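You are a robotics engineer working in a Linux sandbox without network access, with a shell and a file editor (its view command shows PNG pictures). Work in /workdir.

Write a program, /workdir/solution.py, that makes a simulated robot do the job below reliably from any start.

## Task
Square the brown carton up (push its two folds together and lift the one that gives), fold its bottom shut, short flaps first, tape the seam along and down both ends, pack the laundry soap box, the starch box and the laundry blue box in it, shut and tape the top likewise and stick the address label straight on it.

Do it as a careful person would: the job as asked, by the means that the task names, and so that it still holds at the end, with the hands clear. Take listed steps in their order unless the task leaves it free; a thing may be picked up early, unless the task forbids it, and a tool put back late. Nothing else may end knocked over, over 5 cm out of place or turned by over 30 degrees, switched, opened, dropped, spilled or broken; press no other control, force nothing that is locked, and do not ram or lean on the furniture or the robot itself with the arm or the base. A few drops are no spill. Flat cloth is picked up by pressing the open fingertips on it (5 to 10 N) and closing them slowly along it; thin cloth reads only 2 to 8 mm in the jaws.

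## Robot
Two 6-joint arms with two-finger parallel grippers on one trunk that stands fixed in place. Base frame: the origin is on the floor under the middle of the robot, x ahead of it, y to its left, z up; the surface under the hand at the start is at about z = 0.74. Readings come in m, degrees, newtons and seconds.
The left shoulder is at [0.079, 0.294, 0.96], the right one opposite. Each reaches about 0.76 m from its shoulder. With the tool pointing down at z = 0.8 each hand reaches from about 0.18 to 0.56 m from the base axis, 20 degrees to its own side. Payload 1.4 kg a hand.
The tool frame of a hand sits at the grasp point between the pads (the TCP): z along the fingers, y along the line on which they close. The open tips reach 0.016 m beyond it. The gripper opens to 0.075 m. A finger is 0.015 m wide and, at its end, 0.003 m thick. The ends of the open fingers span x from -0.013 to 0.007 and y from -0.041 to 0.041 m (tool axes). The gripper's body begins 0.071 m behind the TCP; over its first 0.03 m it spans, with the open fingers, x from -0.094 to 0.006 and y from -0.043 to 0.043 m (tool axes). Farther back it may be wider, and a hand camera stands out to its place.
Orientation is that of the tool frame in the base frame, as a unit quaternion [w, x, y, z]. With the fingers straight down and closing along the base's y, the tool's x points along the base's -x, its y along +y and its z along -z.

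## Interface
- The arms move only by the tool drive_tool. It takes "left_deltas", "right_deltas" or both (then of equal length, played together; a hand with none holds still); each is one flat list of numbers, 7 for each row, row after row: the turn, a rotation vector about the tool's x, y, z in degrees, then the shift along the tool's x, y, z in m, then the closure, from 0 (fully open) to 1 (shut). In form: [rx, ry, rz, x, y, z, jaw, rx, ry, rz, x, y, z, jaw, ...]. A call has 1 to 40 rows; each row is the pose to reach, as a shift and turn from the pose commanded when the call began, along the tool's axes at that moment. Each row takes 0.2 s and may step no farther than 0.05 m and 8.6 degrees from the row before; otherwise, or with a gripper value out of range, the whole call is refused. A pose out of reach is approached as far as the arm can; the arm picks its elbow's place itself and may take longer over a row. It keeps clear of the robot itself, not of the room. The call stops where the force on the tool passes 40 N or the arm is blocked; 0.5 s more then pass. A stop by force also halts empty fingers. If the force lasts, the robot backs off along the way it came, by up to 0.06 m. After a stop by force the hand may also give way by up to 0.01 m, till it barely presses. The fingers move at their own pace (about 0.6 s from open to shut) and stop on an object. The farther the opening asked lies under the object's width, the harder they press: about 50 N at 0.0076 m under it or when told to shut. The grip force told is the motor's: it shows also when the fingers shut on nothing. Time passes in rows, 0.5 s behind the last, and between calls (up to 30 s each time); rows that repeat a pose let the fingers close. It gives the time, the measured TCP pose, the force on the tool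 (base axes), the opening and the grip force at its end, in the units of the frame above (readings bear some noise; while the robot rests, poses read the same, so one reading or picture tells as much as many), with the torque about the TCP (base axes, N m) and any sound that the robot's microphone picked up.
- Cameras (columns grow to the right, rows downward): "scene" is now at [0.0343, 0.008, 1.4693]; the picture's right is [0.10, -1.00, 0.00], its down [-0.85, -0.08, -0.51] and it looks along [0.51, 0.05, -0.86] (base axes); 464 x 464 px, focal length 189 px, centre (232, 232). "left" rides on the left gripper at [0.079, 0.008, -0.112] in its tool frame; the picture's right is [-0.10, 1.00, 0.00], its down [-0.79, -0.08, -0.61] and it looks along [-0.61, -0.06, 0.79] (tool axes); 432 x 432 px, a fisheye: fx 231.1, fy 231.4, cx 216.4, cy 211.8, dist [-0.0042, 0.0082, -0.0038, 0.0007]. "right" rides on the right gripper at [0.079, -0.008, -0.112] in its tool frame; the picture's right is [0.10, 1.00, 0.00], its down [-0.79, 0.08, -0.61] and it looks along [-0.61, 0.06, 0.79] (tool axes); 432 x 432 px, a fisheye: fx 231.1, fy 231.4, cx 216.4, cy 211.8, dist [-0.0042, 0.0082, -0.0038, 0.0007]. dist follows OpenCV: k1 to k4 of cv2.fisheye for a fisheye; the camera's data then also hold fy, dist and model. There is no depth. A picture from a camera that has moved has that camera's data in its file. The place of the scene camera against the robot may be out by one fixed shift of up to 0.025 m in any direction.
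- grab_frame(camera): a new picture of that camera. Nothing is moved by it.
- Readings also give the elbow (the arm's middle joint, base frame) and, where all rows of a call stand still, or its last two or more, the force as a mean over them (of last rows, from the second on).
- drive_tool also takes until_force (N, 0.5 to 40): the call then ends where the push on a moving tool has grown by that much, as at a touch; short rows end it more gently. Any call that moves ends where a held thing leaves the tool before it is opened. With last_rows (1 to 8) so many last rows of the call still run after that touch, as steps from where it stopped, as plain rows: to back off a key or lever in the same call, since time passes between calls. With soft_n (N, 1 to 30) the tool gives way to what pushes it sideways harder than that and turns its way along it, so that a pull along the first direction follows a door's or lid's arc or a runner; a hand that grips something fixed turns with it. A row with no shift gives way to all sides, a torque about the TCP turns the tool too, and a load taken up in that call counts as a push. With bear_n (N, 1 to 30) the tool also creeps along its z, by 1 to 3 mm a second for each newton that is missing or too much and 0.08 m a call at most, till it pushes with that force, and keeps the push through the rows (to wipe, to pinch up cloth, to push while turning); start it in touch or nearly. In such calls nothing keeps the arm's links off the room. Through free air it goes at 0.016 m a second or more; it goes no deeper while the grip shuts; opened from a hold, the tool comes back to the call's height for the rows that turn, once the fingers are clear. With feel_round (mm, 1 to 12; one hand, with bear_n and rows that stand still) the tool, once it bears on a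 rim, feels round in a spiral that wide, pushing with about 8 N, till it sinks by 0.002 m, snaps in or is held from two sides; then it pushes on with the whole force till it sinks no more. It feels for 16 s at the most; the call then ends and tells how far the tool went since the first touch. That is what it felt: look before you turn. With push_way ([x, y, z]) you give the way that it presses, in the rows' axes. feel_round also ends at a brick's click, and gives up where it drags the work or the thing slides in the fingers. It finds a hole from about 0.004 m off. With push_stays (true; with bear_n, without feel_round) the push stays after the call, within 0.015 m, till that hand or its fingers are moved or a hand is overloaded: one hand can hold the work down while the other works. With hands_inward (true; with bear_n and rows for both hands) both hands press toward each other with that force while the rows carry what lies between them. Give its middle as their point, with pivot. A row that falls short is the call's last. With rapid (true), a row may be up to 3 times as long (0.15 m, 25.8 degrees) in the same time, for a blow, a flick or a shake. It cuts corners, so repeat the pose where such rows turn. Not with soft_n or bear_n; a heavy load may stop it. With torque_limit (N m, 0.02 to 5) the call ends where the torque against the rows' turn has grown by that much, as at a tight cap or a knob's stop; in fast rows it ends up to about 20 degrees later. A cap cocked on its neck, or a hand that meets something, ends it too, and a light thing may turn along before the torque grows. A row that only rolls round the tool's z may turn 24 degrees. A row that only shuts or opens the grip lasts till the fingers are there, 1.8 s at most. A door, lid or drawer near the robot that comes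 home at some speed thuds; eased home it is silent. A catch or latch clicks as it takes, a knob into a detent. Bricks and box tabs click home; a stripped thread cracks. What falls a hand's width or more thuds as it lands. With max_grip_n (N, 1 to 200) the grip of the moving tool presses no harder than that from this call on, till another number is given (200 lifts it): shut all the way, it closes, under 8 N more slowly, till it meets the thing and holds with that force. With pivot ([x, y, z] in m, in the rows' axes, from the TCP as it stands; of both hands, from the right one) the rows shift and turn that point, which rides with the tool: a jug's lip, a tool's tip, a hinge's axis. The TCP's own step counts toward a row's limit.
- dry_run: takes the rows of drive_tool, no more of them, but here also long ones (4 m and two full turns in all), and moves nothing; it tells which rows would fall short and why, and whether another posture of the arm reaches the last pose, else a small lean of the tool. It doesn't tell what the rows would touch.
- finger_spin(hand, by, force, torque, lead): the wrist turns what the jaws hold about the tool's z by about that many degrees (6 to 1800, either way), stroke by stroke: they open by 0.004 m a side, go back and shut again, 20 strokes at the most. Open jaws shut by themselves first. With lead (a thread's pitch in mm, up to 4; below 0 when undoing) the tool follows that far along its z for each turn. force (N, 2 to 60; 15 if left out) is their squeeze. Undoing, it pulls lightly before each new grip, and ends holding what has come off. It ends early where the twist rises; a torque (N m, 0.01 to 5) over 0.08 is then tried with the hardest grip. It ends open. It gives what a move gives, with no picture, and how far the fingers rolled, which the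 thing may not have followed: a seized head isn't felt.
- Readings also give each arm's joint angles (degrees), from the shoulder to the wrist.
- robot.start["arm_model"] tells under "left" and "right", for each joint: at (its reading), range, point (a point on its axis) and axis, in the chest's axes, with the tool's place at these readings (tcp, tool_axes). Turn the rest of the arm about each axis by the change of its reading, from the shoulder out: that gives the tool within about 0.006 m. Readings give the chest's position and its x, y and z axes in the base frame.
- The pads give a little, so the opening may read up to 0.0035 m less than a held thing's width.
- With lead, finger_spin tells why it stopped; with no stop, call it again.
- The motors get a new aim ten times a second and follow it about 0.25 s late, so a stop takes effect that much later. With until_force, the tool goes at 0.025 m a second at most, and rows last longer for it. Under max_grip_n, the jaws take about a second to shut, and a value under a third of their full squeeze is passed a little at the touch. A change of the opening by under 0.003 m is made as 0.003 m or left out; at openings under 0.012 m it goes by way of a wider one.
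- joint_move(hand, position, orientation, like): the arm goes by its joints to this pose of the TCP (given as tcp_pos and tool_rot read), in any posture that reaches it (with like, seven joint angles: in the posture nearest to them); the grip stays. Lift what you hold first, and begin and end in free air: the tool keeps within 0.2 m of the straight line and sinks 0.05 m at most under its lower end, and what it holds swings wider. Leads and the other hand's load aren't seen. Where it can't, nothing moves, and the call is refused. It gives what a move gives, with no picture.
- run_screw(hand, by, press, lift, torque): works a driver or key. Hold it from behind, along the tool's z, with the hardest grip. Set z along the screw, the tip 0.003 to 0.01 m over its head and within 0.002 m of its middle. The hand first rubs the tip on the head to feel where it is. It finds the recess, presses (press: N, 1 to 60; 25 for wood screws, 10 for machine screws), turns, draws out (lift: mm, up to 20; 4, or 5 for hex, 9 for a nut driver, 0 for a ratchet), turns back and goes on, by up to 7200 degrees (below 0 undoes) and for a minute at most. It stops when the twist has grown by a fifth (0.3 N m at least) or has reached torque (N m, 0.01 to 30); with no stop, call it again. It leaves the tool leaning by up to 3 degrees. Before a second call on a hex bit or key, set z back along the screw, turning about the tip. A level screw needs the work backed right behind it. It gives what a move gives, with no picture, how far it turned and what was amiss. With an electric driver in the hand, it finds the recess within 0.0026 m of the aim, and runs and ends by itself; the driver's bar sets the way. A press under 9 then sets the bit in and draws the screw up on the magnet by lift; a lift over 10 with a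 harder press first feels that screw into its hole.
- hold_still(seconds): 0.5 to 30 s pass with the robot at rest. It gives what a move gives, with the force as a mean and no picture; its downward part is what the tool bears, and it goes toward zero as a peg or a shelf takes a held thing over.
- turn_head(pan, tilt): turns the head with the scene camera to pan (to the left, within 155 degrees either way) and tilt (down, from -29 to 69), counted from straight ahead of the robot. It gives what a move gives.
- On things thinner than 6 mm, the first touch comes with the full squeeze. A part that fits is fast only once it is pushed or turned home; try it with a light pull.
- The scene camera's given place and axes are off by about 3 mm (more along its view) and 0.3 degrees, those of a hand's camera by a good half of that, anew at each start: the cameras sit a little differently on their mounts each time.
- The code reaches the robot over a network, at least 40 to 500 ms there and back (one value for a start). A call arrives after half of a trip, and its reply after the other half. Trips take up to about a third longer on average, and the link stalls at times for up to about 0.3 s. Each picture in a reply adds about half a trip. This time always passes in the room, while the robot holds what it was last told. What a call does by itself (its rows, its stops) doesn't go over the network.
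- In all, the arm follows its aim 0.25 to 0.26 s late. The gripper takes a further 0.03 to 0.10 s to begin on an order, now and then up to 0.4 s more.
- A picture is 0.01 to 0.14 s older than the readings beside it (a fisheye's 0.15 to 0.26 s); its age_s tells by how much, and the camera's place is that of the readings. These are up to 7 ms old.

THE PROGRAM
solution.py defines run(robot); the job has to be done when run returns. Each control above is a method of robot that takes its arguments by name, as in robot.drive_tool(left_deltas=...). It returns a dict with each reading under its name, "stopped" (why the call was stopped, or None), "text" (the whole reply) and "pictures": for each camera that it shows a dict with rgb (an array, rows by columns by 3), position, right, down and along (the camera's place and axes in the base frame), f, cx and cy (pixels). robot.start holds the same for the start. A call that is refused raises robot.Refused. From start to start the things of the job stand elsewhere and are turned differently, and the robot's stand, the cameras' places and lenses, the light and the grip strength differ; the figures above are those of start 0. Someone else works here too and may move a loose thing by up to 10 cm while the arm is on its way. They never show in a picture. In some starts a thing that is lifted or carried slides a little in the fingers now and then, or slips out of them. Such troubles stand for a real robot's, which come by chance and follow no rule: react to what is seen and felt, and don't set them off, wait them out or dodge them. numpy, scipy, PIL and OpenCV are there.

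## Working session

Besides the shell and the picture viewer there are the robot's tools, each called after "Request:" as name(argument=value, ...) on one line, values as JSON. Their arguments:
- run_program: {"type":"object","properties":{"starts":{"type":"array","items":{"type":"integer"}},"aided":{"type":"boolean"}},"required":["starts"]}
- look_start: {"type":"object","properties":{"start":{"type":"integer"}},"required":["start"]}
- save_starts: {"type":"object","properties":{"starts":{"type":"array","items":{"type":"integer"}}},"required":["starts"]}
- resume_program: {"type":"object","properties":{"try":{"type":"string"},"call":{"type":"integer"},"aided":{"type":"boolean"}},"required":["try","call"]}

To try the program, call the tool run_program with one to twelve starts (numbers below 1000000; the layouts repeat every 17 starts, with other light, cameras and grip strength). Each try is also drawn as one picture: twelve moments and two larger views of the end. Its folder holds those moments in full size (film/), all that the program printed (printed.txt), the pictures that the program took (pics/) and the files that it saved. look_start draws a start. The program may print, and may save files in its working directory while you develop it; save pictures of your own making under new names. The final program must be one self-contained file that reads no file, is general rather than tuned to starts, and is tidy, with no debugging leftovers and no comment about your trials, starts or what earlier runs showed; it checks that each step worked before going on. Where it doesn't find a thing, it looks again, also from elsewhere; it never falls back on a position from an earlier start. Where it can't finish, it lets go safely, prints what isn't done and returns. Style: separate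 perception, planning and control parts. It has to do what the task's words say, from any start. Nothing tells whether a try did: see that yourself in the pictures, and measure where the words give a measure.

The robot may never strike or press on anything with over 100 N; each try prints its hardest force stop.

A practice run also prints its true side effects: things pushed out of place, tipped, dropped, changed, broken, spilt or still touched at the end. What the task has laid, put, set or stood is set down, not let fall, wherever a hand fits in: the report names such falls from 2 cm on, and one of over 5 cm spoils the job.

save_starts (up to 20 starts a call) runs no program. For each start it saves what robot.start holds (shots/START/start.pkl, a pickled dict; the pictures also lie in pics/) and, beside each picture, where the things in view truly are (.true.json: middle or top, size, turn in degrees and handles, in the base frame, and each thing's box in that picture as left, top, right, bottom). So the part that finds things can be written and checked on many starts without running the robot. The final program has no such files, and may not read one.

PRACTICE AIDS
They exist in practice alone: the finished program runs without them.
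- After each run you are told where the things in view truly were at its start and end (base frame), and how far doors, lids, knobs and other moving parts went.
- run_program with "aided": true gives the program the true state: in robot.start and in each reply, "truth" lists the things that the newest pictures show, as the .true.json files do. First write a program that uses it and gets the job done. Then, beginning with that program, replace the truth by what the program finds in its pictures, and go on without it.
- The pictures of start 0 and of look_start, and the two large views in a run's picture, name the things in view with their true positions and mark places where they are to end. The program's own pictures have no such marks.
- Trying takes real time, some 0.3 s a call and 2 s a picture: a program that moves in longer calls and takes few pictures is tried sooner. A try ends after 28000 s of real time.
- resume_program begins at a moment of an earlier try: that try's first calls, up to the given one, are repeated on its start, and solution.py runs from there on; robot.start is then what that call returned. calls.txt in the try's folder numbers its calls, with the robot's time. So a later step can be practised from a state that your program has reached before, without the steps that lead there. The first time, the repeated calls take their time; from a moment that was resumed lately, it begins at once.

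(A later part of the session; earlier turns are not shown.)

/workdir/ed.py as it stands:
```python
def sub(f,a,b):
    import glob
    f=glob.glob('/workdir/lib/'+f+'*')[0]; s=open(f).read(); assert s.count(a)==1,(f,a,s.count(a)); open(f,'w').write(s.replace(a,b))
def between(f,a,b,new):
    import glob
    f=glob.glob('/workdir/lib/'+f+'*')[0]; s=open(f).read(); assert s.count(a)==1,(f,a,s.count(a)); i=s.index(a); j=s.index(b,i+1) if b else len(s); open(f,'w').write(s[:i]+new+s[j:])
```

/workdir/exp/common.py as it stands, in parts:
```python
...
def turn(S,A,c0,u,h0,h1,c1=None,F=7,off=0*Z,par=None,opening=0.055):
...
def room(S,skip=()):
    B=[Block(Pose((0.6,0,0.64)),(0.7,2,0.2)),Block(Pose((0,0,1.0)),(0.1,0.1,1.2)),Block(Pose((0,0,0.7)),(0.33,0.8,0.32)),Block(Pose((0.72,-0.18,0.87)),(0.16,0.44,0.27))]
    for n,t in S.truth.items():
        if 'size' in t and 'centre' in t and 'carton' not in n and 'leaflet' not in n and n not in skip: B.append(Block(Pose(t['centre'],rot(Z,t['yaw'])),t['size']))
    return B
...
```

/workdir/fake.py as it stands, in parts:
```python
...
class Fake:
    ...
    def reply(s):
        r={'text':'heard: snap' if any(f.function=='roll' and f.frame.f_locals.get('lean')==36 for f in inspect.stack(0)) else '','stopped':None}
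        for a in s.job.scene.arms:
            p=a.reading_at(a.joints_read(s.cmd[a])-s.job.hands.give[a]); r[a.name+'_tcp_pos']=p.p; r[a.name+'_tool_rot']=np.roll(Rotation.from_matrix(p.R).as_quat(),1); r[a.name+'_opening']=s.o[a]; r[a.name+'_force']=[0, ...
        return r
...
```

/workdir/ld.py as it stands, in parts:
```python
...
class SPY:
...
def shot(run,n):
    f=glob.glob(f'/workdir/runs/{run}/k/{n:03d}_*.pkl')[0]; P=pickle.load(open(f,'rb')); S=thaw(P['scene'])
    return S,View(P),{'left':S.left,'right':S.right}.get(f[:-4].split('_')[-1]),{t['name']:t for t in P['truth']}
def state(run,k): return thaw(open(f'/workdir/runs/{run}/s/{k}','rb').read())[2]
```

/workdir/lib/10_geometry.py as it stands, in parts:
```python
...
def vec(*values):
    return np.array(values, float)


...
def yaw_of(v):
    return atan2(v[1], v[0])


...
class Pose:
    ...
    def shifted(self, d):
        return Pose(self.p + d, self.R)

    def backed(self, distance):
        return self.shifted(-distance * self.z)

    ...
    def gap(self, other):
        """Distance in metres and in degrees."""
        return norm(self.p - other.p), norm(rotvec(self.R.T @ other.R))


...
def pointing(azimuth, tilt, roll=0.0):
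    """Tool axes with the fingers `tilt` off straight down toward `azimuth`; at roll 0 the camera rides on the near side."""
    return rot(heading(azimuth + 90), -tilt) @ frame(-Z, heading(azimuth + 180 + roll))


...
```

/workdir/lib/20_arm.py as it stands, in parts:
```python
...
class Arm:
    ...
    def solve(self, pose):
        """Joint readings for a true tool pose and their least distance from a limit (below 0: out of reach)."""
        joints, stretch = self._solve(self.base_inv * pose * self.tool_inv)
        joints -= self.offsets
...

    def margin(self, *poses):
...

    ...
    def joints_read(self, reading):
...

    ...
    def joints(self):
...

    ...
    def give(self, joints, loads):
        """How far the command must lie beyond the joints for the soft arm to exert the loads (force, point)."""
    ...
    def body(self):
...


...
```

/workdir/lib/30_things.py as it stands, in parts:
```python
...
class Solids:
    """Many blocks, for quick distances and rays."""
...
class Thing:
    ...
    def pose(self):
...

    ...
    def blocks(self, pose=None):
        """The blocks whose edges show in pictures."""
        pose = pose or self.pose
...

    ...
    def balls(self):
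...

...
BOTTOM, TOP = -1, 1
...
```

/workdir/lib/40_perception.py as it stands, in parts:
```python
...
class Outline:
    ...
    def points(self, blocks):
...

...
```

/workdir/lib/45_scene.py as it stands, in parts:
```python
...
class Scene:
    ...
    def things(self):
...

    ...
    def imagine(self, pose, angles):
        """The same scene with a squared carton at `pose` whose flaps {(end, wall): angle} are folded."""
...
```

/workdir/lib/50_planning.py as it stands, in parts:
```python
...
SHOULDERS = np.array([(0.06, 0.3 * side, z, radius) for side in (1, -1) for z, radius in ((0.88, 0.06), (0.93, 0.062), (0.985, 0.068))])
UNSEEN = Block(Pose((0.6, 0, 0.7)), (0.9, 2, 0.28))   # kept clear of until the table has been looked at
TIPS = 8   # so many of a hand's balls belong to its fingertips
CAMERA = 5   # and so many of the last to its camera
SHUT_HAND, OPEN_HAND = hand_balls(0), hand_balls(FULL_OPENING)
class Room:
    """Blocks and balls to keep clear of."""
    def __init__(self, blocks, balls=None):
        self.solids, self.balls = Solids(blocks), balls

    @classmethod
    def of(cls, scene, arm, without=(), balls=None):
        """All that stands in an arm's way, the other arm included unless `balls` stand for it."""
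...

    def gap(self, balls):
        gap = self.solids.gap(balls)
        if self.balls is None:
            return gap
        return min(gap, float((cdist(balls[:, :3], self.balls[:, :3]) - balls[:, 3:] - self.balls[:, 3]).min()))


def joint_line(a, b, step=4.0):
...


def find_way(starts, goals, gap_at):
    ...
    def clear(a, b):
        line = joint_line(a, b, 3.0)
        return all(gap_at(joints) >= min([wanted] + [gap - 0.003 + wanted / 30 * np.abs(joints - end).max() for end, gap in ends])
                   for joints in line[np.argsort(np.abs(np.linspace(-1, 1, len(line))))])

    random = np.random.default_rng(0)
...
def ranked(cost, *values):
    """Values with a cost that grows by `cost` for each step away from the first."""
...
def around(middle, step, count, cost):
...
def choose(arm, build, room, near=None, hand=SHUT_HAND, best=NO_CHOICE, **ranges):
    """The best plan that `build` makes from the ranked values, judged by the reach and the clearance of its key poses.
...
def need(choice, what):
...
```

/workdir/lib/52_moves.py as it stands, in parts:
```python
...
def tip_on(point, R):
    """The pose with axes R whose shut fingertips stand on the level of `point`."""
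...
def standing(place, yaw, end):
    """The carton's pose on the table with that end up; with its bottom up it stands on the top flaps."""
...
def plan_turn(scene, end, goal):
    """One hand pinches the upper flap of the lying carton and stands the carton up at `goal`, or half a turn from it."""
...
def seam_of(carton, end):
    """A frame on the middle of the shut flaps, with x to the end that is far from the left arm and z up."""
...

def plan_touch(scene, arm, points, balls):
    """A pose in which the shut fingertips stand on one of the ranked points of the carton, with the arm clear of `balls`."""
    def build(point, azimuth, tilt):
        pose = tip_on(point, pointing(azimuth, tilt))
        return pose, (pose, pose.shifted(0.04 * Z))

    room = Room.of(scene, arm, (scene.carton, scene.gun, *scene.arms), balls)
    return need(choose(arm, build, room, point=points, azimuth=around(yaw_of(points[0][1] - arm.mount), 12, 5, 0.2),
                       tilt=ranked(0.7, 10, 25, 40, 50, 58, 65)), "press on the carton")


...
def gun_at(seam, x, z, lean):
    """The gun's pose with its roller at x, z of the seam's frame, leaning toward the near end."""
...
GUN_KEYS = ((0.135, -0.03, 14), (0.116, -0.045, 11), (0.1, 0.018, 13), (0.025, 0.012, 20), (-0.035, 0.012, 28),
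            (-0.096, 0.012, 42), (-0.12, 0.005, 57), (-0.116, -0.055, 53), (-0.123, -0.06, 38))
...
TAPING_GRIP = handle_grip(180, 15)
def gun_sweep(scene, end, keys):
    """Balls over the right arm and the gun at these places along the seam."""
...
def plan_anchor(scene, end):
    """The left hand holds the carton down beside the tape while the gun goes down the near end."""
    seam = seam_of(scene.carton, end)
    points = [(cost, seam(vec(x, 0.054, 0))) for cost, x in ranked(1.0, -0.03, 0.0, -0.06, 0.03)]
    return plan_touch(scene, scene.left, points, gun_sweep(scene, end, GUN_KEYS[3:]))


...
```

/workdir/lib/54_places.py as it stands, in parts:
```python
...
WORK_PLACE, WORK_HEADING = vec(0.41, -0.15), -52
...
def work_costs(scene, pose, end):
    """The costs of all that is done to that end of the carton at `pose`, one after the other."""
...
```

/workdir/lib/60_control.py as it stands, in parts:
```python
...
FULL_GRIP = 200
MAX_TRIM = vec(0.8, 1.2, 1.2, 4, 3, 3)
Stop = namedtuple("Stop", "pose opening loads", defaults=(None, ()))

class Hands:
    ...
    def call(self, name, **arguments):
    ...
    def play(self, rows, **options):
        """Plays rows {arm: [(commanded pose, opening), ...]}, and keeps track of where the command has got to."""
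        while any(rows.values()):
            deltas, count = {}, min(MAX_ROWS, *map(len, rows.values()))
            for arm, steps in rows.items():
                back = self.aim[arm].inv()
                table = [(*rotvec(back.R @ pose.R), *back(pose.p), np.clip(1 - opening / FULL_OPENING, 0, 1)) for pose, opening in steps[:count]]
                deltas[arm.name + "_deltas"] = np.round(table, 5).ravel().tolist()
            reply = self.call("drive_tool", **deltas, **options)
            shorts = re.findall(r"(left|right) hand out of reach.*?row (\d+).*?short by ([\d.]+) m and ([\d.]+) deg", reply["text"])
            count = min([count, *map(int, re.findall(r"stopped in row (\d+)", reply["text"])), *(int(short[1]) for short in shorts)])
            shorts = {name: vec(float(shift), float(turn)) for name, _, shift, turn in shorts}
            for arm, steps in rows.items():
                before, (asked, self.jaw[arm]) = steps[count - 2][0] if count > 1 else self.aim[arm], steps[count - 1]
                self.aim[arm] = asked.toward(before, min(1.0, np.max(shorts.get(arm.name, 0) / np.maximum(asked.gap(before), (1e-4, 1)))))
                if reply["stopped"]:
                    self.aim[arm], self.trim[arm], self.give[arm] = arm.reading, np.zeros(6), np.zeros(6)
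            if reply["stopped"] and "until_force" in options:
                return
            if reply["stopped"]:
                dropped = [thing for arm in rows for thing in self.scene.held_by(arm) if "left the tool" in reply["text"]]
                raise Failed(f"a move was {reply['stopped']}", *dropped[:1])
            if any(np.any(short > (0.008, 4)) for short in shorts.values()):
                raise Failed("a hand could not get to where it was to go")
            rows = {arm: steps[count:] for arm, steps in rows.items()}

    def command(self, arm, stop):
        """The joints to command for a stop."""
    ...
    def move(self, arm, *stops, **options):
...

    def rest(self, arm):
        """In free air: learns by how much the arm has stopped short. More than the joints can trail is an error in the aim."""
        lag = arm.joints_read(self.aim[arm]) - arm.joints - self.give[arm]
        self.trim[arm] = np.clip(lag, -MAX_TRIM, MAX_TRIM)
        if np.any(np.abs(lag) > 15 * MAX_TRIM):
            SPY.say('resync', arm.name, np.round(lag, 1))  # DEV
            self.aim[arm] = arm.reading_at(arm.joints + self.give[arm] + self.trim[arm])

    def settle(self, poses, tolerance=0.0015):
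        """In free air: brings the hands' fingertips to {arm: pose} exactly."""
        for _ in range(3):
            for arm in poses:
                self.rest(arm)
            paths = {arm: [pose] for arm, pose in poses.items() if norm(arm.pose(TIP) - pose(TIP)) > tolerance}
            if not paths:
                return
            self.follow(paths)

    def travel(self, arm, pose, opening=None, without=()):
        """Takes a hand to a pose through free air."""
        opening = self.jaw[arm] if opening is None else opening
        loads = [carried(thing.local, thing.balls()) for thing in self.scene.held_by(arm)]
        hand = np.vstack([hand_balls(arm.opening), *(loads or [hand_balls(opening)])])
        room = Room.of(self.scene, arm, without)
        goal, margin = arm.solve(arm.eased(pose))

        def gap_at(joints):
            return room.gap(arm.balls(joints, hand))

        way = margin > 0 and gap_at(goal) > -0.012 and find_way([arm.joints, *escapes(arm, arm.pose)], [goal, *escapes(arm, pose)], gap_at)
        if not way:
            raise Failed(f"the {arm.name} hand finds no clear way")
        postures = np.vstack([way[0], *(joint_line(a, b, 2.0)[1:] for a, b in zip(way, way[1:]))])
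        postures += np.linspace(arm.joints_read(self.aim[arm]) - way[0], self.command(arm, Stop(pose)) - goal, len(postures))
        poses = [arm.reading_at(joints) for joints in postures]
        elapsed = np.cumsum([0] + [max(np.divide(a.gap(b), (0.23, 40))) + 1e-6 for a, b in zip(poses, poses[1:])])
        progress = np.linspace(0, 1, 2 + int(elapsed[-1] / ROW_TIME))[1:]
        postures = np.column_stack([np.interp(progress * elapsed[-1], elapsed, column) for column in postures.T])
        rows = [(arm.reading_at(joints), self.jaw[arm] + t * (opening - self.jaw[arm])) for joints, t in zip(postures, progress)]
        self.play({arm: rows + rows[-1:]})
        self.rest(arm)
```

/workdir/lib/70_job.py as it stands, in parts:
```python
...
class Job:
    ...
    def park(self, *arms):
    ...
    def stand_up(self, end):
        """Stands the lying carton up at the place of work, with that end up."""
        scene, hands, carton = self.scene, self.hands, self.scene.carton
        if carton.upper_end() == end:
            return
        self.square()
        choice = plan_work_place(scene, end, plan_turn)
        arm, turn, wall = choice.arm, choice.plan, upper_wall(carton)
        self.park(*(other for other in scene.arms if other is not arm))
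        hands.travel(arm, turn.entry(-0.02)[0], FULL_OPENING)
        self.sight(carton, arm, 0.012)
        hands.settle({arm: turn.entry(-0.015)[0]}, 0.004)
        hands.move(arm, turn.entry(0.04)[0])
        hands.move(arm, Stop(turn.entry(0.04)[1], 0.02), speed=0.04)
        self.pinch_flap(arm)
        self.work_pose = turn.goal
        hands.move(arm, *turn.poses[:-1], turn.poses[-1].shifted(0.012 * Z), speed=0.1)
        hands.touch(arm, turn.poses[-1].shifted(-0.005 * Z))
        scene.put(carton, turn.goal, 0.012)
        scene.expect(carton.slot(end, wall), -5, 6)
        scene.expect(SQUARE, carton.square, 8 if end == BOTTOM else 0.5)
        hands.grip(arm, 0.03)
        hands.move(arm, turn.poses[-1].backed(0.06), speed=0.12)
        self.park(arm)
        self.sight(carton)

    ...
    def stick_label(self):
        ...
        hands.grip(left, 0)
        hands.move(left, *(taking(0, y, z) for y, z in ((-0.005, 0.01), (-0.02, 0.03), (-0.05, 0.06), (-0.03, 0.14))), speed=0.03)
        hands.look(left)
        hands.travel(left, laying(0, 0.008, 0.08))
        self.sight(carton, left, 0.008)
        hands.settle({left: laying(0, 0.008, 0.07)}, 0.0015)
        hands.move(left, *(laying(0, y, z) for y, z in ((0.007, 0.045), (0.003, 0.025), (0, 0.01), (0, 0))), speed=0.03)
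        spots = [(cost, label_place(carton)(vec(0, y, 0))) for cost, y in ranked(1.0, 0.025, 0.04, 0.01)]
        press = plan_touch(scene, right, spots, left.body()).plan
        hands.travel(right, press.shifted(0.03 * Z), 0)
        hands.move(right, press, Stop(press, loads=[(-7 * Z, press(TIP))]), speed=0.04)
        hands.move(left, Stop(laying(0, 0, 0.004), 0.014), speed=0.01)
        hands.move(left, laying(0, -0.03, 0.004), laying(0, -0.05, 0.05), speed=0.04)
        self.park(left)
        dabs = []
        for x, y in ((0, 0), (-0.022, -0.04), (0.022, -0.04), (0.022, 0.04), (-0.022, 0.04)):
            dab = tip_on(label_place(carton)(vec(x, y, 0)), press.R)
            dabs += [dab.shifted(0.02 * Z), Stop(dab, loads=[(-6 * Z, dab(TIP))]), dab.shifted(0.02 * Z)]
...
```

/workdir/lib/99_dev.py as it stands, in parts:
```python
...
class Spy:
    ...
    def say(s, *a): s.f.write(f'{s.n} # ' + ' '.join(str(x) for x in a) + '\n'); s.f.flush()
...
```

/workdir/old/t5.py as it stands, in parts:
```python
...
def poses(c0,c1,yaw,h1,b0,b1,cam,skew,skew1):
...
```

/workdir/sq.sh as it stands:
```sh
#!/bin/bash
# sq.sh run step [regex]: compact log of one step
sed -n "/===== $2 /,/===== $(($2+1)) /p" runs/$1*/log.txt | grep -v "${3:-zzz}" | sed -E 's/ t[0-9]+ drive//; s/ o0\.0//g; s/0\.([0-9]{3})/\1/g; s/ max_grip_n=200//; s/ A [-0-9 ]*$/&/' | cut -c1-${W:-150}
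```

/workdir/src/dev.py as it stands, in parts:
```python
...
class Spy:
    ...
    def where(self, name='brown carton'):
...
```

```bash
cd /workdir; sed -n '1,239p' lib/30_things.py | grep -n "class \|WAYS\|def " ; sed -n '/^class Thing/,/^class Carton/p' lib/30_things.py
```

```text
12:class Block:
15:    def __init__(self, pose, size, colour=DARK):
18:    def corners(self):
21:    def moved(self, pose):
25:def cover(blocks):
32:def disc(middle, radius, height, colour, count):
37:class Solids:
40:    def __init__(self, blocks):
46:    def gap(self, balls):
52:    def cast(self, origin, rays):
65:class Thing:
68:    WAYS = 1   # in so many ways it can come to lie
70:    def __init__(self, name, parts, height, symmetry=180, hull=None, weight=0.0):
78:    def set(self, values):
81:    def put(self, pose, holder=None):
88:    def local(self):
92:    def pose(self):
95:    def parts(self):
98:    def blocks(self, pose=None):
103:    def hull(self, pose=None):
108:    def balls(self):
111:    def resting(self, place, R, lift=0.0):
116:    def lying(self, way):
121:class Packet(Thing):
124:    WAYS = 3
126:    def __init__(self, name, size, colour):
131:    def lying(self, way):
145:def tape_gun():
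152:def label_feeder():
156:def leaflet():
170:class Carton(Thing):
175:    WAYS = len(OPENINGS) + len(ATTITUDES)
177:    def __init__(self):
183:    def lying(self, way):
192:    def upper_end(self):
197:    def square(self):
201:    def slot(end, wall):
204:    def angle(self, end, wall):
207:    def wall(self, wall):
215:    def middle(self):
218:    def hinge(self, end, wall):
223:    def flap(self, end, wall, angle):
227:    def parts(self):
236:    def blocks_but(self, end, *walls):
class Thing:
    """A thing on the table or in a hand. `values` is its shift and turn from where it was last put."""

    WAYS = 1   # in so many ways it can come to lie

    def __init__(self, name, parts, height, symmetry=180, hull=None, weight=0.0):
        self.name, self.own_parts, self.own_hull = name, parts, hull
        self.height, self.symmetry, self.weight = height, symmetry, weight
        self.values = np.zeros(6)
        self.found = False
        self.put(Pose((0, 0, TABLE_Z + height)))
        self.rest = self.pose   # where it last lay

    def set(self, values):
        self.values = values

    def put(self, pose, holder=None):
        self.holder = holder
        self.anchor = Pose(pose.p)
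        self.attitude = (holder.pose if holder else self.anchor).inv() * pose
        self.set(np.r_[np.zeros(6), self.values[6:]])

    @property
    def local(self):
        return nudge(self.values) * self.attitude

    @property
    def pose(self):
        return (self.holder.pose if self.holder else self.anchor) * self.local

    def parts(self):
        return self.own_parts

    def blocks(self, pose=None):
        """The blocks whose edges show in pictures."""
        pose = pose or self.pose
        return [part.moved(pose) for part in self.parts()]

    def hull(self, pose=None):
        """The blocks that hold all of it."""
        pose = pose or self.pose
        return [part.moved(pose) for part in self.own_hull or self.parts()]

    def balls(self):
        return cover(self.hull(Pose()))

    def resting(self, place, R, lift=0.0):
        """Its pose with axes R whose lowest corner is `lift` over the table."""
        lowest = min(block.corners()[:, 2].min() for block in self.hull(Pose(R=R)))
        return Pose((*place[:2], TABLE_Z + lift - lowest), R)

    def lying(self, way):
        """Takes the thing to lie in one of its ways, and returns a pose for that."""
        return self.rest


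class Packet(Thing):
    """A box of goods. Its z is up whichever face it lies on, and its x is along the longer side of that face."""

    WAYS = 3

    def __init__(self, name, size, colour):
        super().__init__(name, None, size[2] / 2, weight=1.0)
        self.size, self.colour, self.packed = vec(*size), colour, False
        self.lying(0)

    def lying(self, way):
        size = np.r_[np.delete(self.size, 2 - way), self.size[2 - way]]
        band = Block(Pose(size[2] / 2 * Z), (0.97 * size[0], 0.36 * size[1], 0.0002), WHITE)
        self.own_hull, self.height = [Block(Pose(), size, self.colour)], size[2] / 2
        self.own_parts = self.own_hull + [band] * (way == 0)
        return self.resting(self.rest.p, np.eye(3))


HANDLE = Block(Pose((-0.0865, -0.018, 0)), (0.131, 0.02, 0.03), BLUE)
ROLL = vec(0.0385, 0.009, 0.0)
ROLLER = vec(0.141, -0.050, 0.0)
LABEL = Block(Pose((0, -0.026, 0.0378)), (0.076, 0.114, 0.0005), WHITE)


def tape_gun():
    nose = Block(Pose(ROLLER), (0.02, 0.02, 0.052))
    parts = [HANDLE, nose, *disc(ROLL, 0.0532, 0.05, ORANGE, 8), *disc(ROLL, 0.0364, 0.051, BLUE, 6)]
    hull = [HANDLE, Block(Pose((0.07, -0.035, 0)), (0.166, 0.054, 0.058)), *disc(ROLL, 0.054, 0.058, ORANGE, 4)]
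    return Thing("tape gun", parts, 0.029, 360, hull, 5.3)


def label_feeder():
    return Thing("label feeder", [Block(Pose((0, 0.004, -0.001)), (0.118, 0.107, 0.073)), LABEL], 0.0375, 360)


def leaflet():
    return Thing("leaflet", [Block(Pose(R=rot(X, -30)), (0.422, 0.001, 0.302), WHITE)], 0.135, 360)


LENGTH, WIDTH, HEIGHT = 0.200, 0.140, 0.096   # between the creases
CARD, FLAP = 0.004, 0.072
BOTTOM, TOP = -1, 1
LEFT, BACK, RIGHT, FRONT = range(4)
SHORT_WALLS, LONG_WALLS = (LEFT, RIGHT), (BACK, FRONT)
FLAPS = list(product((BOTTOM, TOP), range(4)))
FLAT = 2   # the angle of the flat carton
SQUARE = 6   # index of the angle by which the carton is opened; the flaps' angles follow it


class Carton(Thing):
```

```bash
cd /workdir; cat ld.py; grep -a -c "meet the other" runs/0[5-8]*/log.txt | grep -v ":0"; W=200 ./sq.sh 086_start5 7 "look" | awk '$1>=140 && $1<=164' | cut -c1-170; grep -a "goal" runs/086_start5/log.txt
```

```text
from dev import *
import dev, io, zlib
class SPY:
    say=staticmethod(print); roller=staticmethod(lambda *a:0)
dev.SPY=SPY
def thaw(b):
    u=pickle.Unpickler(io.BytesIO(zlib.decompress(b))); u.persistent_load=lambda n: None if n=='@robot' else getattr(dev,n); return u.load()
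def shot(run,n):
    f=glob.glob(f'/workdir/runs/{run}/k/{n:03d}_*.pkl')[0]; P=pickle.load(open(f,'rb')); S=thaw(P['scene'])
    return S,View(P),{'left':S.left,'right':S.right}.get(f[:-4].split('_')[-1]),{t['name']:t for t in P['truth']}
def state(run,k): return thaw(open(f'/workdir/runs/{run}/s/{k}','rb').read())[2]
runs/051_start0/log.txt:1
runs/068_start14/log.txt:1
runs/085_start5/log.txt:3
runs/086_start5/log.txt:27
140 # roll 102 18 12 | bel 102 1 19 | true 108 -2 17 L 12 ax -3 -1 | fix 8 -4 2 grip 0 -11 -0
141 R3 R[466 -195 1.148 F 2 0 -2 o21.7] 
142 # roll 90 16 13 | bel 92 -1 16 | true 99 -3 14 L 13 ax -3 -1 | fix 7 -4 2 grip 0 -11 -0
143 R5 R[465 -192 1.143 F 1 -0 6 o21.7]  !! heard: rip
144 # roll 85 12 13 | bel 91 3 14 | true 98 -1 12 L 14 ax -1 -1 | fix 3 -5 2 grip 0 -11 -0
145 R6 R[454 -173 1.141 F 2 -2 6 o21.7] 
146 # roll 70 12 15 | bel 82 3 14 | true 88 -0 12 L 17 ax -1 -1 | fix -4 -7 2 grip 0 -11 -0
147 R6 R[434 -143 1.139 F 0 -2 5 o21.7]  !! heard: rip
148 # roll 50 12 17 | bel 59 1 14 | true 65 -0 12 L 20 ax -2 -1 | fix -9 -8 2 grip 0 -11 -0
149 R6 R[414 -112 1.138 F 1 -1 6 o21.7]  !! heard: rip
150 # roll 25 12 19 | bel 30 2 14 | true 35 1 12 L 22 ax -1 -1 | fix -12 -9 2 grip 0 -11 -0
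151 L13 L[355 -062 969 F 1 -3 0 o27.0] 
151 # plan_anchor left c15.8 azimuth=-93.2 tilt=65 (0s)
152 L8 L[429 -045 956 F -3 -0 0] 
153 L12 L[428 -050 922 F -0 1 16] 
154 R8 R[386 -069 1.133 F 1 -1 11 o21.7]  !! heard: rip
155 # roll 0 12 25 | bel 1 2 14 | true 3 3 12 L 27 ax -3 -2 | fix -13 -10 2 grip 0 -11 -0
156 R8 R[358 -032 1.125 F 0 -2 9 o21.7]  !! heard: rip
157 # roll -25 12 30 | bel -25 -3 16 | true -22 -3 13 L 33 ax -3 -1 | fix -13 -8 2 grip 0 -11 0
158 R7 R[338 001 1.112 F 2 -2 9 o22.0]  !! heard: rip
159 # roll -48 12 35 | bel -40 -7 16 | true -38 -6 12 L 40 ax -3 -0 | fix -18 -4 2 grip 0 -11 -0
160 R7 R[318 031 1.099 F 0 -4 9 o22.0]  !! heard: rip
161 # roll -66 12 40 | bel -58 -12 16 | true -53 -10 13 L 46 ax -3 1 | fix -20 4 2 grip 0 -11 -0
162 R5 R[308 057 1.090 F 0 -3 6 o22.0]  !! heard: rip
163 # roll -80 12 44 | bel -74 -8 17 | true -70 -6 12 L 50 ax -4 1 | fix -20 8 2 grip 1 -11 -0
164 R3 R[306 061 1.089 F 1 -9 3 o22.0]  !! right hand out of reach, approached as far as the arm can: row 2 (row 2: the arm would meet the other arm; short by 0.01 m and 
46 # goal [ 0.41 -0.15  0.86] 128
379 # goal [ 0.47 -0.19  0.79] 128
```

```bash
cd /workdir; cat > /tmp/a.py <<'E'
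import sys; sys.path.insert(0,'/workdir')
from ld import *
from scipy.spatial.distance import cdist
def rep(run,n):
    S,v,arm,T=shot(run,n)
    a,b=S.left.body(),S.right.body()
    D=cdist(a[:,:3],b[:,:3])-a[:,3:]-b[:,3]; i,j=np.unravel_index(D.argmin(),D.shape)
    print(run,n,'gap',D.min().round(3),'L ball',i-len(a),a[i].round(3),'R ball',j-len(b),b[j].round(3))
    print(' L',S.left.joints.round(0),S.left.pose.p.round(3),' R',S.right.joints.round(0),S.right.pose.p.round(3),'carton',S.carton.pose.p.round(3),round(yaw_of(S.carton.pose.x)))
    return S
for n in (159,161,163,165,174): S=rep('086_start5',n)
for r in ('085_start5',):
    for n in (163,165,167,169,171,173,175,177,179,181,183): 
        try: rep(r,n)
        except IndexError: pass
E
python3 /tmp/a.py; grep -a "meet the other" runs/085_start5/log.txt runs/068_start14/log.txt runs/051_start0/log.txt | cut -c1-260; grep -a plan_anchor runs/08[56]*/log.txt
```

```text
086_start5 159 gap 0.051 L ball -7 [0.306 0.156 1.159 0.054] R ball -39 [0.28  0.041 1.17  0.013]
 L [ 30.  29. 100.   5.  36. -42.] [ 0.427 -0.05   0.921]  R [ 65.  -6. 107.  15. 137. -10.] [ 0.338 -0.018  1.105] carton [ 0.414 -0.14   0.86 ] 123
086_start5 161 gap 0.025 L ball -7 [0.306 0.156 1.159 0.054] R ball -39 [0.259 0.077 1.149 0.013]
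 L [ 30.  29. 100.   5.  36. -42.] [ 0.427 -0.05   0.921]  R [ 72.   1. 103.  17. 145. -10.] [0.319 0.012 1.093] carton [ 0.414 -0.14   0.86 ] 123
086_start5 163 gap 0.013 L ball -7 [0.306 0.156 1.159 0.054] R ball -39 [0.248 0.107 1.134 0.013]
 L [ 30.  29. 100.   5.  36. -42.] [ 0.427 -0.049  0.921]  R [ 75.   8.  98.  18. 150. -10.] [0.308 0.038 1.084] carton [ 0.414 -0.14   0.86 ] 123
086_start5 165 gap 0.013 L ball -7 [0.307 0.157 1.159 0.054] R ball -39 [0.246 0.113 1.131 0.013]
 L [ 30.  29. 100.   5.  36. -42.] [ 0.428 -0.048  0.921]  R [ 76.   9.  98.  18. 150. -10.] [0.307 0.043 1.082] carton [ 0.414 -0.14   0.86 ] 123
086_start5 174 gap 0.013 L ball -7 [0.308 0.158 1.16  0.054] R ball -40 [0.259 0.095 1.165 0.013]
 L [ 30.  29. 100.   5.  36. -42.] [ 0.43  -0.045  0.921]  R [ 76.  10.  97.  17. 151. -10.] [0.305 0.052 1.081] carton [ 0.414 -0.14   0.86 ] 123
runs/085_start5/log.txt:184 t313 drive R12 R[0.280 0.072 1.093 F 1 -1 -5 o21.7]  !! right hand out of reach, approached as far as the arm can: row 9 (row 9: the arm would meet the other arm; short by 0.004 m and 0.0 degrees)
runs/085_start5/log.txt:465 t858 drive R11 R[0.312 0.014 1.010 F 0 1 -9 o21.7]  !! right hand out of reach, approached as far as the arm can: row 10 (row 10: the arm would meet the other arm; short by 0.016 m and 0.0 degrees)
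runs/085_start5/log.txt:467 t861 drive L30 L[0.504 -0.155 0.855 F 2 -1 13 o0.0]  !! left hand out of reach, approached as far as the arm can: row 1 (row 1: the arm would meet the other arm; short by 0.033 m and 1.0 degrees)
runs/068_start14/log.txt:41 t110 drive L31 L[0.220 -0.243 0.927 F 0 -0 2 o75.0]  !! left hand out of reach, approached as far as the arm can: row 30 (row 30: the arm would meet the other arm; short by 0.037 m and 2.0 degrees)
runs/051_start0/log.txt:     !! right hand out of reach, approached as far as the arm can: row 6 (row 6: the arm would meet the other arm; short by 0.005 m and 0.0 degrees) | heard: rip
runs/085_start5/log.txt:148 # plan_anchor left c7.4 azimuth=-93.4 tilt=65 (0s)
runs/085_start5/log.txt:433 # plan_anchor left c4.3 azimuth=-94.9 tilt=65 (0s)
runs/086_start4/log.txt:184 # plan_anchor left c3.4 azimuth=-96.8 tilt=65 (0s)
runs/086_start5/log.txt:151 # plan_anchor left c15.8 azimuth=-93.2 tilt=65 (0s)
runs/086_start5/log.txt:312 # plan_anchor left c14.7 azimuth=-93.3 tilt=65 (0s)
```

```bash
cd /workdir; cat > /tmp/a.py <<'E'
import sys; sys.path.insert(0,'/workdir')
from ld import *
S,v,arm,T=shot('086_start5',150)
def best(S,end,show=4):
    seam=seam_of(S.carton,end); balls=gun_sweep(S,end,GUN_KEYS[3:]); room=Room([S.table],balls); other=Room.of(S,S.left,(S.carton,S.gun,*S.arms))
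    out=[]
    for x,az,tilt,roll in product((-0.06,-0.03,0,0.03,0.06),range(-150,-60,10),(25,40,50,58,65,72,78),(0,)):
        p=tip_on(seam(vec(x,0.054,0)),pointing(az,tilt,roll)); j,m=S.left.solve(p)
        if m>5:
            b=S.left.balls(j,SHUT_HAND); out.append((round(room.gap(b),3),x,az,tilt,roll,round(m),round(other.gap(b),3),j.round(0)))
    for o in sorted(out,key=lambda o:-o[0])[:show]: print('  ',*o)
best(S,BOTTOM,8)
for end in (BOTTOM,TOP):
  for place,h in (((0.41,-0.15),-52),((0.41,-0.15),-44),((0.41,-0.15),-60),((0.44,-0.15),-52),((0.41,-0.19),-52),((0.38,-0.15),-52),((0.41,-0.11),-52)):
    I=S.imagine(standing(vec(*place),h,end),{(e,w):90 for e in (end,BOTTOM) for w in range(4)})
    print(end,place,h,'gun margin',round(S.right.margin(*(gun_at(seam_of(I.carton,end),*k)*TAPING_GRIP for k in GUN_KEYS)))); best(I,end,1)
E
python3 /tmp/a.py; grep -n "def pointing" -A5 lib/10_geometry.py
```

```text
   0.022 -0.06 -100 78 0 19 0.05 [ 26.  34. 103. -11.  21. -38.]
   0.021 -0.06 -100 72 0 24 0.05 [ 28.  33.  97.   6.  26. -48.]
   0.014 -0.06 -100 65 0 30 0.05 [ 29.  33.  90.  21.  32. -54.]
   0.011 -0.06 -90 72 0 33 0.046 [ 29.  27. 110. -14.  35. -32.]
   0.008 -0.06 -100 58 0 37 0.051 [ 31.  35.  84.  31.  39. -57.]
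   0.008 -0.03 -90 78 0 31 0.05 [ 30.  34. 107. -30.  33. -22.]
   0.007 -0.06 -90 65 0 38 0.046 [ 31.  27. 103.   1.  40. -38.]
   0.007 -0.06 -90 78 0 29 0.047 [ 28.  29. 115. -31.  31. -24.]
-1 (0.41, -0.15) -52 gun margin 29
   0.026 -0.06 -100 72 0 25 0.049 [ 29.  31. 100.   2.  27. -45.]
-1 (0.41, -0.15) -44 gun margin 31
   0.027 -0.06 -120 72 0 12 0.054 [ 29.  55.  53.  76.  19. -99.]
-1 (0.41, -0.15) -60 gun margin 25
   0.015 -0.06 -100 72 0 25 0.05 [ 29.  34.  97.   4.  27. -45.]
-1 (0.44, -0.15) -52 gun margin 34
   0.026 -0.06 -100 72 0 24 0.052 [ 28.  37.  90.   9.  26. -48.]
-1 (0.41, -0.19) -52 gun margin 30
   0.027 -0.06 -120 78 0 10 0.037 [ 31.  63.  42.  72.  13. -91.]
-1 (0.38, -0.15) -52 gun margin 24
   0.027 -0.06 -120 78 0 12 0.058 [  29.   53.   63.   74.   14. -103.]
-1 (0.41, -0.11) -52 gun margin 29
   0.026 -0.06 -100 72 0 22 0.047 [ 24.  29. 102.  11.  24. -54.]
1 (0.41, -0.15) -52 gun margin 29
   0.027 -0.06 -110 78 0 13 0.013 [ 27.  48.  91.  11.  15. -63.]
1 (0.41, -0.15) -44 gun margin 21
   0.027 -0.06 -120 72 0 17 0.024 [ 29.  59.  62.  63.  19. -99.]
1 (0.41, -0.15) -60 gun margin 25
   0.025 -0.06 -110 72 0 19 0.019 [ 28.  49.  82.  26.  21. -70.]
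1 (0.44, -0.15) -52 gun margin 32
   0.027 -0.06 -110 78 0 12 0.011 [ 26.  54.  77.  24.  14. -69.]
1 (0.41, -0.19) -52 gun margin 22
   0.027 -0.06 -120 78 0 11 0.023 [ 31.  67.  52.  59.  13. -91.]
1 (0.38, -0.15) -52 gun margin 24
   0.027 -0.06 -120 78 0 12 0.023 [  29.   58.   69.   61.   14. -103.]
1 (0.41, -0.11) -52 gun margin 29
   0.026 -0.06 -100 72 0 22 0.01 [ 25.  37. 107.  -3.  24. -54.]
130:def pointing(azimuth, tilt, roll=0.0):
131-    """Tool axes with the fingers `tilt` off straight down toward `azimuth`; at roll 0 the camera rides on the near side."""
132-    return rot(heading(azimuth + 90), -tilt) @ frame(-Z, heading(azimuth + 180 + roll))
133-
134-
135-def tool_at(point, R, spot):
```

```bash
cd /workdir; cat > e_.py <<'E'
from ed import *
sub('50','''        self.solids, self.balls = Solids(blocks), balls
''','''        self.solids, self.balls = Solids(blocks), balls
        self.swell = np.where(np.arange(len(balls)) < len(SHOULDERS), 1.0, ARM_SWELL) if balls is not None else None
''')
sub('50','''- balls[:, 3:] - self.balls[:, 3]).min()))''','''- (balls[:, 3:] + self.balls[:, 3]) * self.swell).min()))''')
sub('50','''TIPS = 8 ''','''ARM_SWELL = 1.2   # the robot keeps its arms apart as if they were that much thicker
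TIPS = 8 ''')
sub('50','''        line = joint_line(a, b, 3.0)
        return all(gap_at(joints) >= min([wanted] + [gap - 0.003 + wanted / 30 * np.abs(joints - end).max() for end, gap in ends])
                   for joints in line[np.argsort(np.abs(np.linspace(-1, 1, len(line))))])
''','''        line = joint_line(a, b, 3.0)
        line = [*line[np.argsort(np.abs(np.linspace(-1, 1, len(line))))], *joint_line(*line[:2], 0.5)[1:-1], *joint_line(*line[-2:], 0.5)[1:-1]]
        return all(gap_at(joints) >= min([wanted] + [gap - 0.002 + wanted / 30 * np.abs(joints - end).max() for end, gap in ends]) for joints in line)
''')
sub('52','''def plan_touch(scene, arm, points, balls):
    """A pose in which the shut fingertips stand on one of the ranked points of the carton, with the arm clear of `balls`."""
    def build(point, azimuth, tilt):
        pose = tip_on(point, pointing(azimuth, tilt))
        return pose, (pose, pose.shifted(0.04 * Z))

    room = Room.of(scene, arm, (scene.carton, scene.gun, *scene.arms), balls)
    return need(choose(arm, build, room, point=points, azimuth=around(yaw_of(points[0][1] - arm.mount), 12, 5, 0.2),
                       tilt=ranked(0.7, 10, 25, 40, 50, 58, 65)), "press on the carton")
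''','''def plan_touch(scene, arm, balls, **ranges):
    """A pose in which the shut fingertips stand on a point of the carton, with the arm clear of `balls`."""
    def build(point, azimuth, tilt, roll):
        pose = tip_on(point, pointing(azimuth, tilt, roll))
        return pose, (pose, pose.shifted(0.03 * Z))

    room = Room.of(scene, arm, (scene.carton, scene.gun, *scene.arms), balls)
    return need(choose(arm, build, room, Room(scene.carton.blocks()[:4]), **ranges), "press on the carton")
''')
sub('52','''    points = [(cost, seam(vec(x, 0.054, 0))) for cost, x in ranked(1.0, -0.03, 0.0, -0.06, 0.03)]
    return plan_touch(scene, scene.left, points, gun_sweep(scene, end, GUN_KEYS[3:]))
''','''    points = [(cost, seam(vec(x, 0.054, 0))) for cost, x in ranked(0.5, -0.045, -0.065, -0.02)]
    return plan_touch(scene, scene.left, gun_sweep(scene, end, GUN_KEYS[3:]), point=points, azimuth=around(-100, 10, 3, 0.2),
                      tilt=ranked(0.7, 58, 65, 72), roll=around(0, 45, 1, 0.3))
''')
sub('70','''        press = plan_touch(scene, right, spots, left.body()).plan
''','''        press = plan_touch(scene, right, left.body(), point=spots, azimuth=around(yaw_of(carton.pose.p - right.mount), 12, 5, 0.2),
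                           tilt=ranked(0.7, 10, 25, 40, 50, 58), roll=[(0, 0)]).plan
''')
sub('70','''        hands.move(arm, turn.poses[-1].backed(0.06), speed=0.12)
        self.park(arm)''','''        hands.move(arm, turn.poses[-1].backed(0.03).shifted(0.045 * Z), speed=0.12)
        self.park(arm)''')
sub('60','''                if reply["stopped"]:
                    self.aim[arm], self.trim[arm], self.give[arm] = arm.reading, np.zeros(6), np.zeros(6)
            if reply["stopped"] and "until_force" in options:
                return
            if reply["stopped"]:
''','''            if reply["stopped"]:
                touched = "as much as was asked" in reply["stopped"]
                for arm in rows if touched else self.scene.arms:
                    self.aim[arm], self.trim[arm], self.give[arm] = arm.reading, np.zeros(6), np.zeros(6)
                if touched:
                    return
''')
between('60','    def rest(self, arm):','    def settle(','''    def lag(self, arm):
        """In free air: by how much the joints are short of the command."""
        return arm.joints_read(self.aim[arm]) - arm.joints - self.give[arm]

    def rest(self, arm):
        self.trim[arm] = np.clip(self.lag(arm), -MAX_TRIM, MAX_TRIM)

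    def anchor(self, arm):
        """In free air: if the arm lags more than its joints can trail, the command is not where it was thought to be, and is set anew."""
        if np.any(np.abs(self.lag(arm)) > MAX_LAG):
            SPY.say('resync', arm.name, np.round(self.lag(arm), 1))  # DEV
            self.aim[arm], self.trim[arm], self.give[arm] = arm.reading, np.zeros(6), np.zeros(6)
            with suppress(Failed):
                self.call("joint_move", hand=arm.name, position=arm.reading.p.tolist(), like=np.insert(arm.joints, 2, 0).tolist(),
                          orientation=np.roll(Rotation.from_matrix(arm.reading.R).as_quat(), 1).tolist())
            return True
        return False

''')
sub('60','''        opening = self.jaw[arm] if opening is None else opening
        loads''','''        self.anchor(arm)
        self.fly(arm, pose, opening)
        if self.anchor(arm):
            self.fly(arm, pose, opening)

    def fly(self, arm, pose, opening):
        opening = self.jaw[arm] if opening is None else opening
        loads''')
sub('60','def travel(self, arm, pose, opening=None, without=()):','def travel(self, arm, pose, opening=None):')
sub('60','Room.of(self.scene, arm, without)','Room.of(self.scene, arm)')
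sub('60','''MAX_TRIM = vec(0.8, 1.2, 1.2, 4, 3, 3)
''','''MAX_TRIM, MAX_LAG = vec(0.8, 1.2, 1.2, 4, 3, 3), vec(1.2, 1.8, 1.8, 4, 3.5, 3.5)
''')
E
python3 e_.py; cat ed.py; sed -n '/def play/,/def command/p' lib/60_control.py; cat > /tmp/a.py <<'E'
import sys,time; sys.path.insert(0,'/workdir')
from ld import *
J=state('086_start4',3); S=J.scene
print(S.carton.pose.p,yaw_of(S.carton.pose.x),S.carton.square,[(t.name,t.pose.p.round(3)) for t in S.things()])
for dx,dy in ((0,0),(0.03,0),(0,-0.04),(0,-0.08),(0.03,-0.08)):
    pose=standing(WORK_PLACE+(dx,dy),WORK_HEADING,BOTTOM); out=[]
    try:
        for c in work_costs(S,pose,BOTTOM): out.append(round(c,1))
        c=plan_turn(S,BOTTOM,pose); out.append((round(c.cost,1),c.arm.name,c.values['skew']))
    except Failed as e: out.append(e)
    print(dx,dy,out)
E
python3 /tmp/a.py
```

```text
def sub(f,a,b):
    import glob
    f=glob.glob('/workdir/lib/'+f+'*')[0]; s=open(f).read(); assert s.count(a)==1,(f,a,s.count(a)); open(f,'w').write(s.replace(a,b))
def between(f,a,b,new):
    import glob
    f=glob.glob('/workdir/lib/'+f+'*')[0]; s=open(f).read(); assert s.count(a)==1,(f,a,s.count(a)); i=s.index(a); j=s.index(b,i+1) if b else len(s); open(f,'w').write(s[:i]+new+s[j:])
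    def play(self, rows, **options):
        """Plays rows {arm: [(commanded pose, opening), ...]}, and keeps track of where the command has got to."""
        while any(rows.values()):
            deltas, count = {}, min(MAX_ROWS, *map(len, rows.values()))
            for arm, steps in rows.items():
                back = self.aim[arm].inv()
                table = [(*rotvec(back.R @ pose.R), *back(pose.p), np.clip(1 - opening / FULL_OPENING, 0, 1)) for pose, opening in steps[:count]]
                deltas[arm.name + "_deltas"] = np.round(table, 5).ravel().tolist()
            reply = self.call("drive_tool", **deltas, **options)
            shorts = re.findall(r"(left|right) hand out of reach.*?row (\d+).*?short by ([\d.]+) m and ([\d.]+) deg", reply["text"])
            count = min([count, *map(int, re.findall(r"stopped in row (\d+)", reply["text"])), *(int(short[1]) for short in shorts)])
            shorts = {name: vec(float(shift), float(turn)) for name, _, shift, turn in shorts}
            for arm, steps in rows.items():
                before, (asked, self.jaw[arm]) = steps[count - 2][0] if count > 1 else self.aim[arm], steps[count - 1]
                self.aim[arm] = asked.toward(before, min(1.0, np.max(shorts.get(arm.name, 0) / np.maximum(asked.gap(before), (1e-4, 1)))))
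            if reply["stopped"]:
                touched = "as much as was asked" in reply["stopped"]
                for arm in rows if touched else self.scene.arms:
                    self.aim[arm], self.trim[arm], self.give[arm] = arm.reading, np.zeros(6), np.zeros(6)
                if touched:
                    return
                dropped = [thing for arm in rows for thing in self.scene.held_by(arm) if "left the tool" in reply["text"]]
                raise Failed(f"a move was {reply['stopped']}", *dropped[:1])
            if any(np.any(short > (0.008, 4)) for short in shorts.values()):
                raise Failed("a hand could not get to where it was to go")
            rows = {arm: steps[count:] for arm, steps in rows.items()}

    def command(self, arm, stop):
[ 0.486 -0.22   0.814] 103.0377316810601 81.2252081284918 [('leaflet', array([ 0.772, -0.26 ,  0.875])), ('tape gun', array([ 0.457, -0.628,  0.769])), ('carton', array([ 0.486, -0.22 ,  0.814])), ('label feeder', array([0.611, 0.158, 0.778])), ('laundry soap box', array([0.382, 0.264, 0.755])), ('starch box', array([0.482, 0.066, 0.758])), ('laundry blue box', array([ 0.474, -0.024,  0.757]))]
0 0 [0.0, 1.5, 2.0, np.float64(9.2), np.float64(0.4), np.float64(2.2), np.float64(3.2), Failed('no hand can stand the carton up')]
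0.03 0 [0.0, 1.5, 4.1, np.float64(9.7), np.float64(1.1), np.float64(3.1), np.float64(12.3), Failed('no hand can stand the carton up')]
0 -0.04 [0.0, 1.5, 1.3, 9.5, 1.4, np.float64(3.1), np.float64(5.1), Failed('no hand can stand the carton up')]
0 -0.08 [0.0, 1.5, 1.3, 10.7, np.float64(1.4), np.float64(5.7), np.float64(13.2), Failed('no hand can stand the carton up')]
0.03 -0.08 [0.0, 1.5, 1.6, np.float64(12.9), np.float64(1.4), np.float64(7.1), np.float64(16.4), Failed('no hand can stand the carton up')]
```

```bash
cd /workdir; cat fake.py; ls shots | tr '\n' ' '; cat dev.py
```

```text
"""kinematic dry run: fake.py layouts..."""
from off1 import *
import inspect,traceback
class SPY:
    roller=staticmethod(lambda *a:0)
    say=staticmethod(lambda *a:0)
import dev; dev.SPY=SPY
class Fake:
    class Refused(Exception): pass
    def __init__(s,job): s.job=job; s.t=0; s.n=0; s.out=[]
    def reply(s):
        r={'text':'heard: snap' if any(f.function=='roll' and f.frame.f_locals.get('lean')==36 for f in inspect.stack(0)) else '','stopped':None}
        for a in s.job.scene.arms:
            p=a.reading_at(a.joints_read(s.cmd[a])-s.job.hands.give[a]); r[a.name+'_tcp_pos']=p.p; r[a.name+'_tool_rot']=np.roll(Rotation.from_matrix(p.R).as_quat(),1); r[a.name+'_opening']=s.o[a]; r[a.name+'_force']=[0,0,0]
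        return r
    def drive_tool(s,**k):
        s.n+=1
        for a in s.job.scene.arms:
            if a.name+'_deltas' in k:
                rows=np.reshape(k[a.name+'_deltas'],(-1,7)); P=[s.cmd[a]*Pose(r[3:6],from_rotvec(r[:3])) for r in rows]
                J=np.array([a.joints_read(p) for p in P]); m=min((J-JOINT_LOW).min(),(JOINT_HIGH-J).min(),J[:,2].min()-16)
                who=[f.function for f in inspect.stack(0) if f.filename.endswith('job.py')][-1]
                if m<1: s.out.append(f'{who}:{a.name[0]}m{m:.0f}j{np.argmin(np.minimum(J-JOINT_LOW-[0,0,14,0,0,0],JOINT_HIGH-J).min(0))+1}')
                for p,q in zip([s.cmd[a]]+P,P):
                    d=p.gap(q)
                    if d[0]>0.05 or d[1]>8.6: s.out.append(f'{who}: row too long {d}')
                s.cmd[a]=P[-1]; o=0.075*(1-rows[-1,6])
                if o>0.001 or s.job.hands.jaw[a]>0.001:
                    w=[f.frame.f_locals['width'] for f in inspect.stack(0) if 'width' in f.frame.f_locals]; s.o[a]=o if o>0.001 or 'max_grip_n' not in k else w[0] if w else 0 if 'label' in who else 0.003
        s.t+=0.2*len(rows)+0.9; return s.reply()
    def hold_still(s,seconds): s.t+=seconds; return s.reply()
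    def turn_head(s,**k): return s.reply()
def why(e):
    tb=e.__traceback__
    while tb.tb_next: tb=tb.tb_next
    L=tb.tb_frame.f_locals
    if 'hand' not in L: return ''
    arm,room,S=L['arm'],L['room'],L['self'].scene; out=f"margin {L['margin']:.0f}"
    for n,j in (('start',arm.joints),('goal',L['goal'])):
        B=arm.balls(j,L['hand']); c=[(Solids([b]).gap(B),f'{t.name}{i}',Solids([b])) for t in S.things() if t.holder is not arm for i,b in enumerate(t.hull())]+[(Solids([b]).gap(B),m,Solids([b])) for m,b in (('trunk',TRUNK[0]),('table',S.table))]
        g,m,so=min(c,key=lambda x:x[0]); k=np.argmin([so.gap(b[None]) for b in B]); out+=f" {n} gap {room.gap(B)*1000:.0f} ({m} {g*1000:.0f} ball {k}/{len(L['hand'])}) j{j.round()}"
    return out
def one(s):
    S=scene_of(s); J=Job.__new__(Job); J.scene=S; R=Fake(J); J.hands=Hands(R,S); J.gun_home=J.gun_rest=None; J.packed=[]; R.cmd={a:a.reading for a in S.arms}; R.o={a:0.075 for a in S.arms}
    def look(arm=None): R.t+=1.3; return {t:(100,0.9) for t in S.marks}
    J.hands.look=look; J.hands.picture=lambda arm=None:None; S.absorb=lambda v,a=None:look(); S.note_contents=lambda v,a:[setattr(b,'packed',True) for b in S.boxes if not b.found]; t=time.time()
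    for i,(name,step) in list(enumerate(J.steps()))[1:]:
        try: step()
        except Failed as e: R.out.append(why(e)); R.out.append(f'FAILED {i} {name}: {e} @'+' '.join(f'{f.name}:{f.lineno}' for f in traceback.extract_tb(e.__traceback__)[1:])); break
    return f'{s} sim {R.t:.0f} calls {R.n} real {time.time()-t:.0f} '+' '.join(dict.fromkeys(R.out))
if __name__=='__main__':
    from multiprocessing import Pool
    for o in Pool(2).imap(one,[int(a) for a in sys.argv[1:]] or range(12)): print(o,flush=True)
0 1 10 11 12 13 14 15 16 2 3 4 5 6 7 8 9 import glob,pickle,time,sys,os,json
for f in sorted(glob.glob('/workdir/lib/[0-8]*.py')): exec(compile(open(f).read(),f,'exec'))
np.set_printoptions(precision=3,suppress=True,linewidth=200)
def overlay(view,s=2):
    im=cv2.resize(np.uint8(view.rgb),None,fx=s,fy=s,interpolation=cv2.INTER_CUBIC); o=getattr(view,'outline',None)
    if o is not None:
        px=view.project(o.points([t.blocks() for t in o.things]))
        for p,m,b in zip(px,view.matched,o.border):
            cv2.circle(im,tuple(int(v*16) for v in (p+0.5)*s-0.5),16,((0,255,255) if b else (255,255,0)) if m>0.5 else (255,0,0) if b else (255,0,255),-1,cv2.LINE_AA,4)
    return im
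def save(name,rgb): cv2.imwrite('/workdir/v/'+name+'.png',np.ascontiguousarray(rgb[...,::-1]))
def grid(ims,cols):
    H=max(i.shape[0] for i in ims);W=max(i.shape[1] for i in ims)
    ims=[np.pad(i,((0,H-i.shape[0]),(0,W-i.shape[1]),(0,0))) for i in ims]
    while len(ims)%cols: ims.append(ims[0]*0)
    return np.vstack([np.hstack(ims[i:i+cols]) for i in range(0,len(ims),cols)])
NAMES={'blue tape gun':'tape gun','brown carton':'carton'}
def errors(S,truth):
    out={}
    for t in truth:
        for th in S.things():
            if th.name==NAMES.get(t['name'],t['name']):
                p=th.pose*th.wall(FRONT)[0] if th is S.carton else th.pose
                out[th.name]=np.r_[(p.p-t['centre'])*1000,wrap(yaw_of(p.x)-t['yaw'],th.symmetry)]
    return out
```

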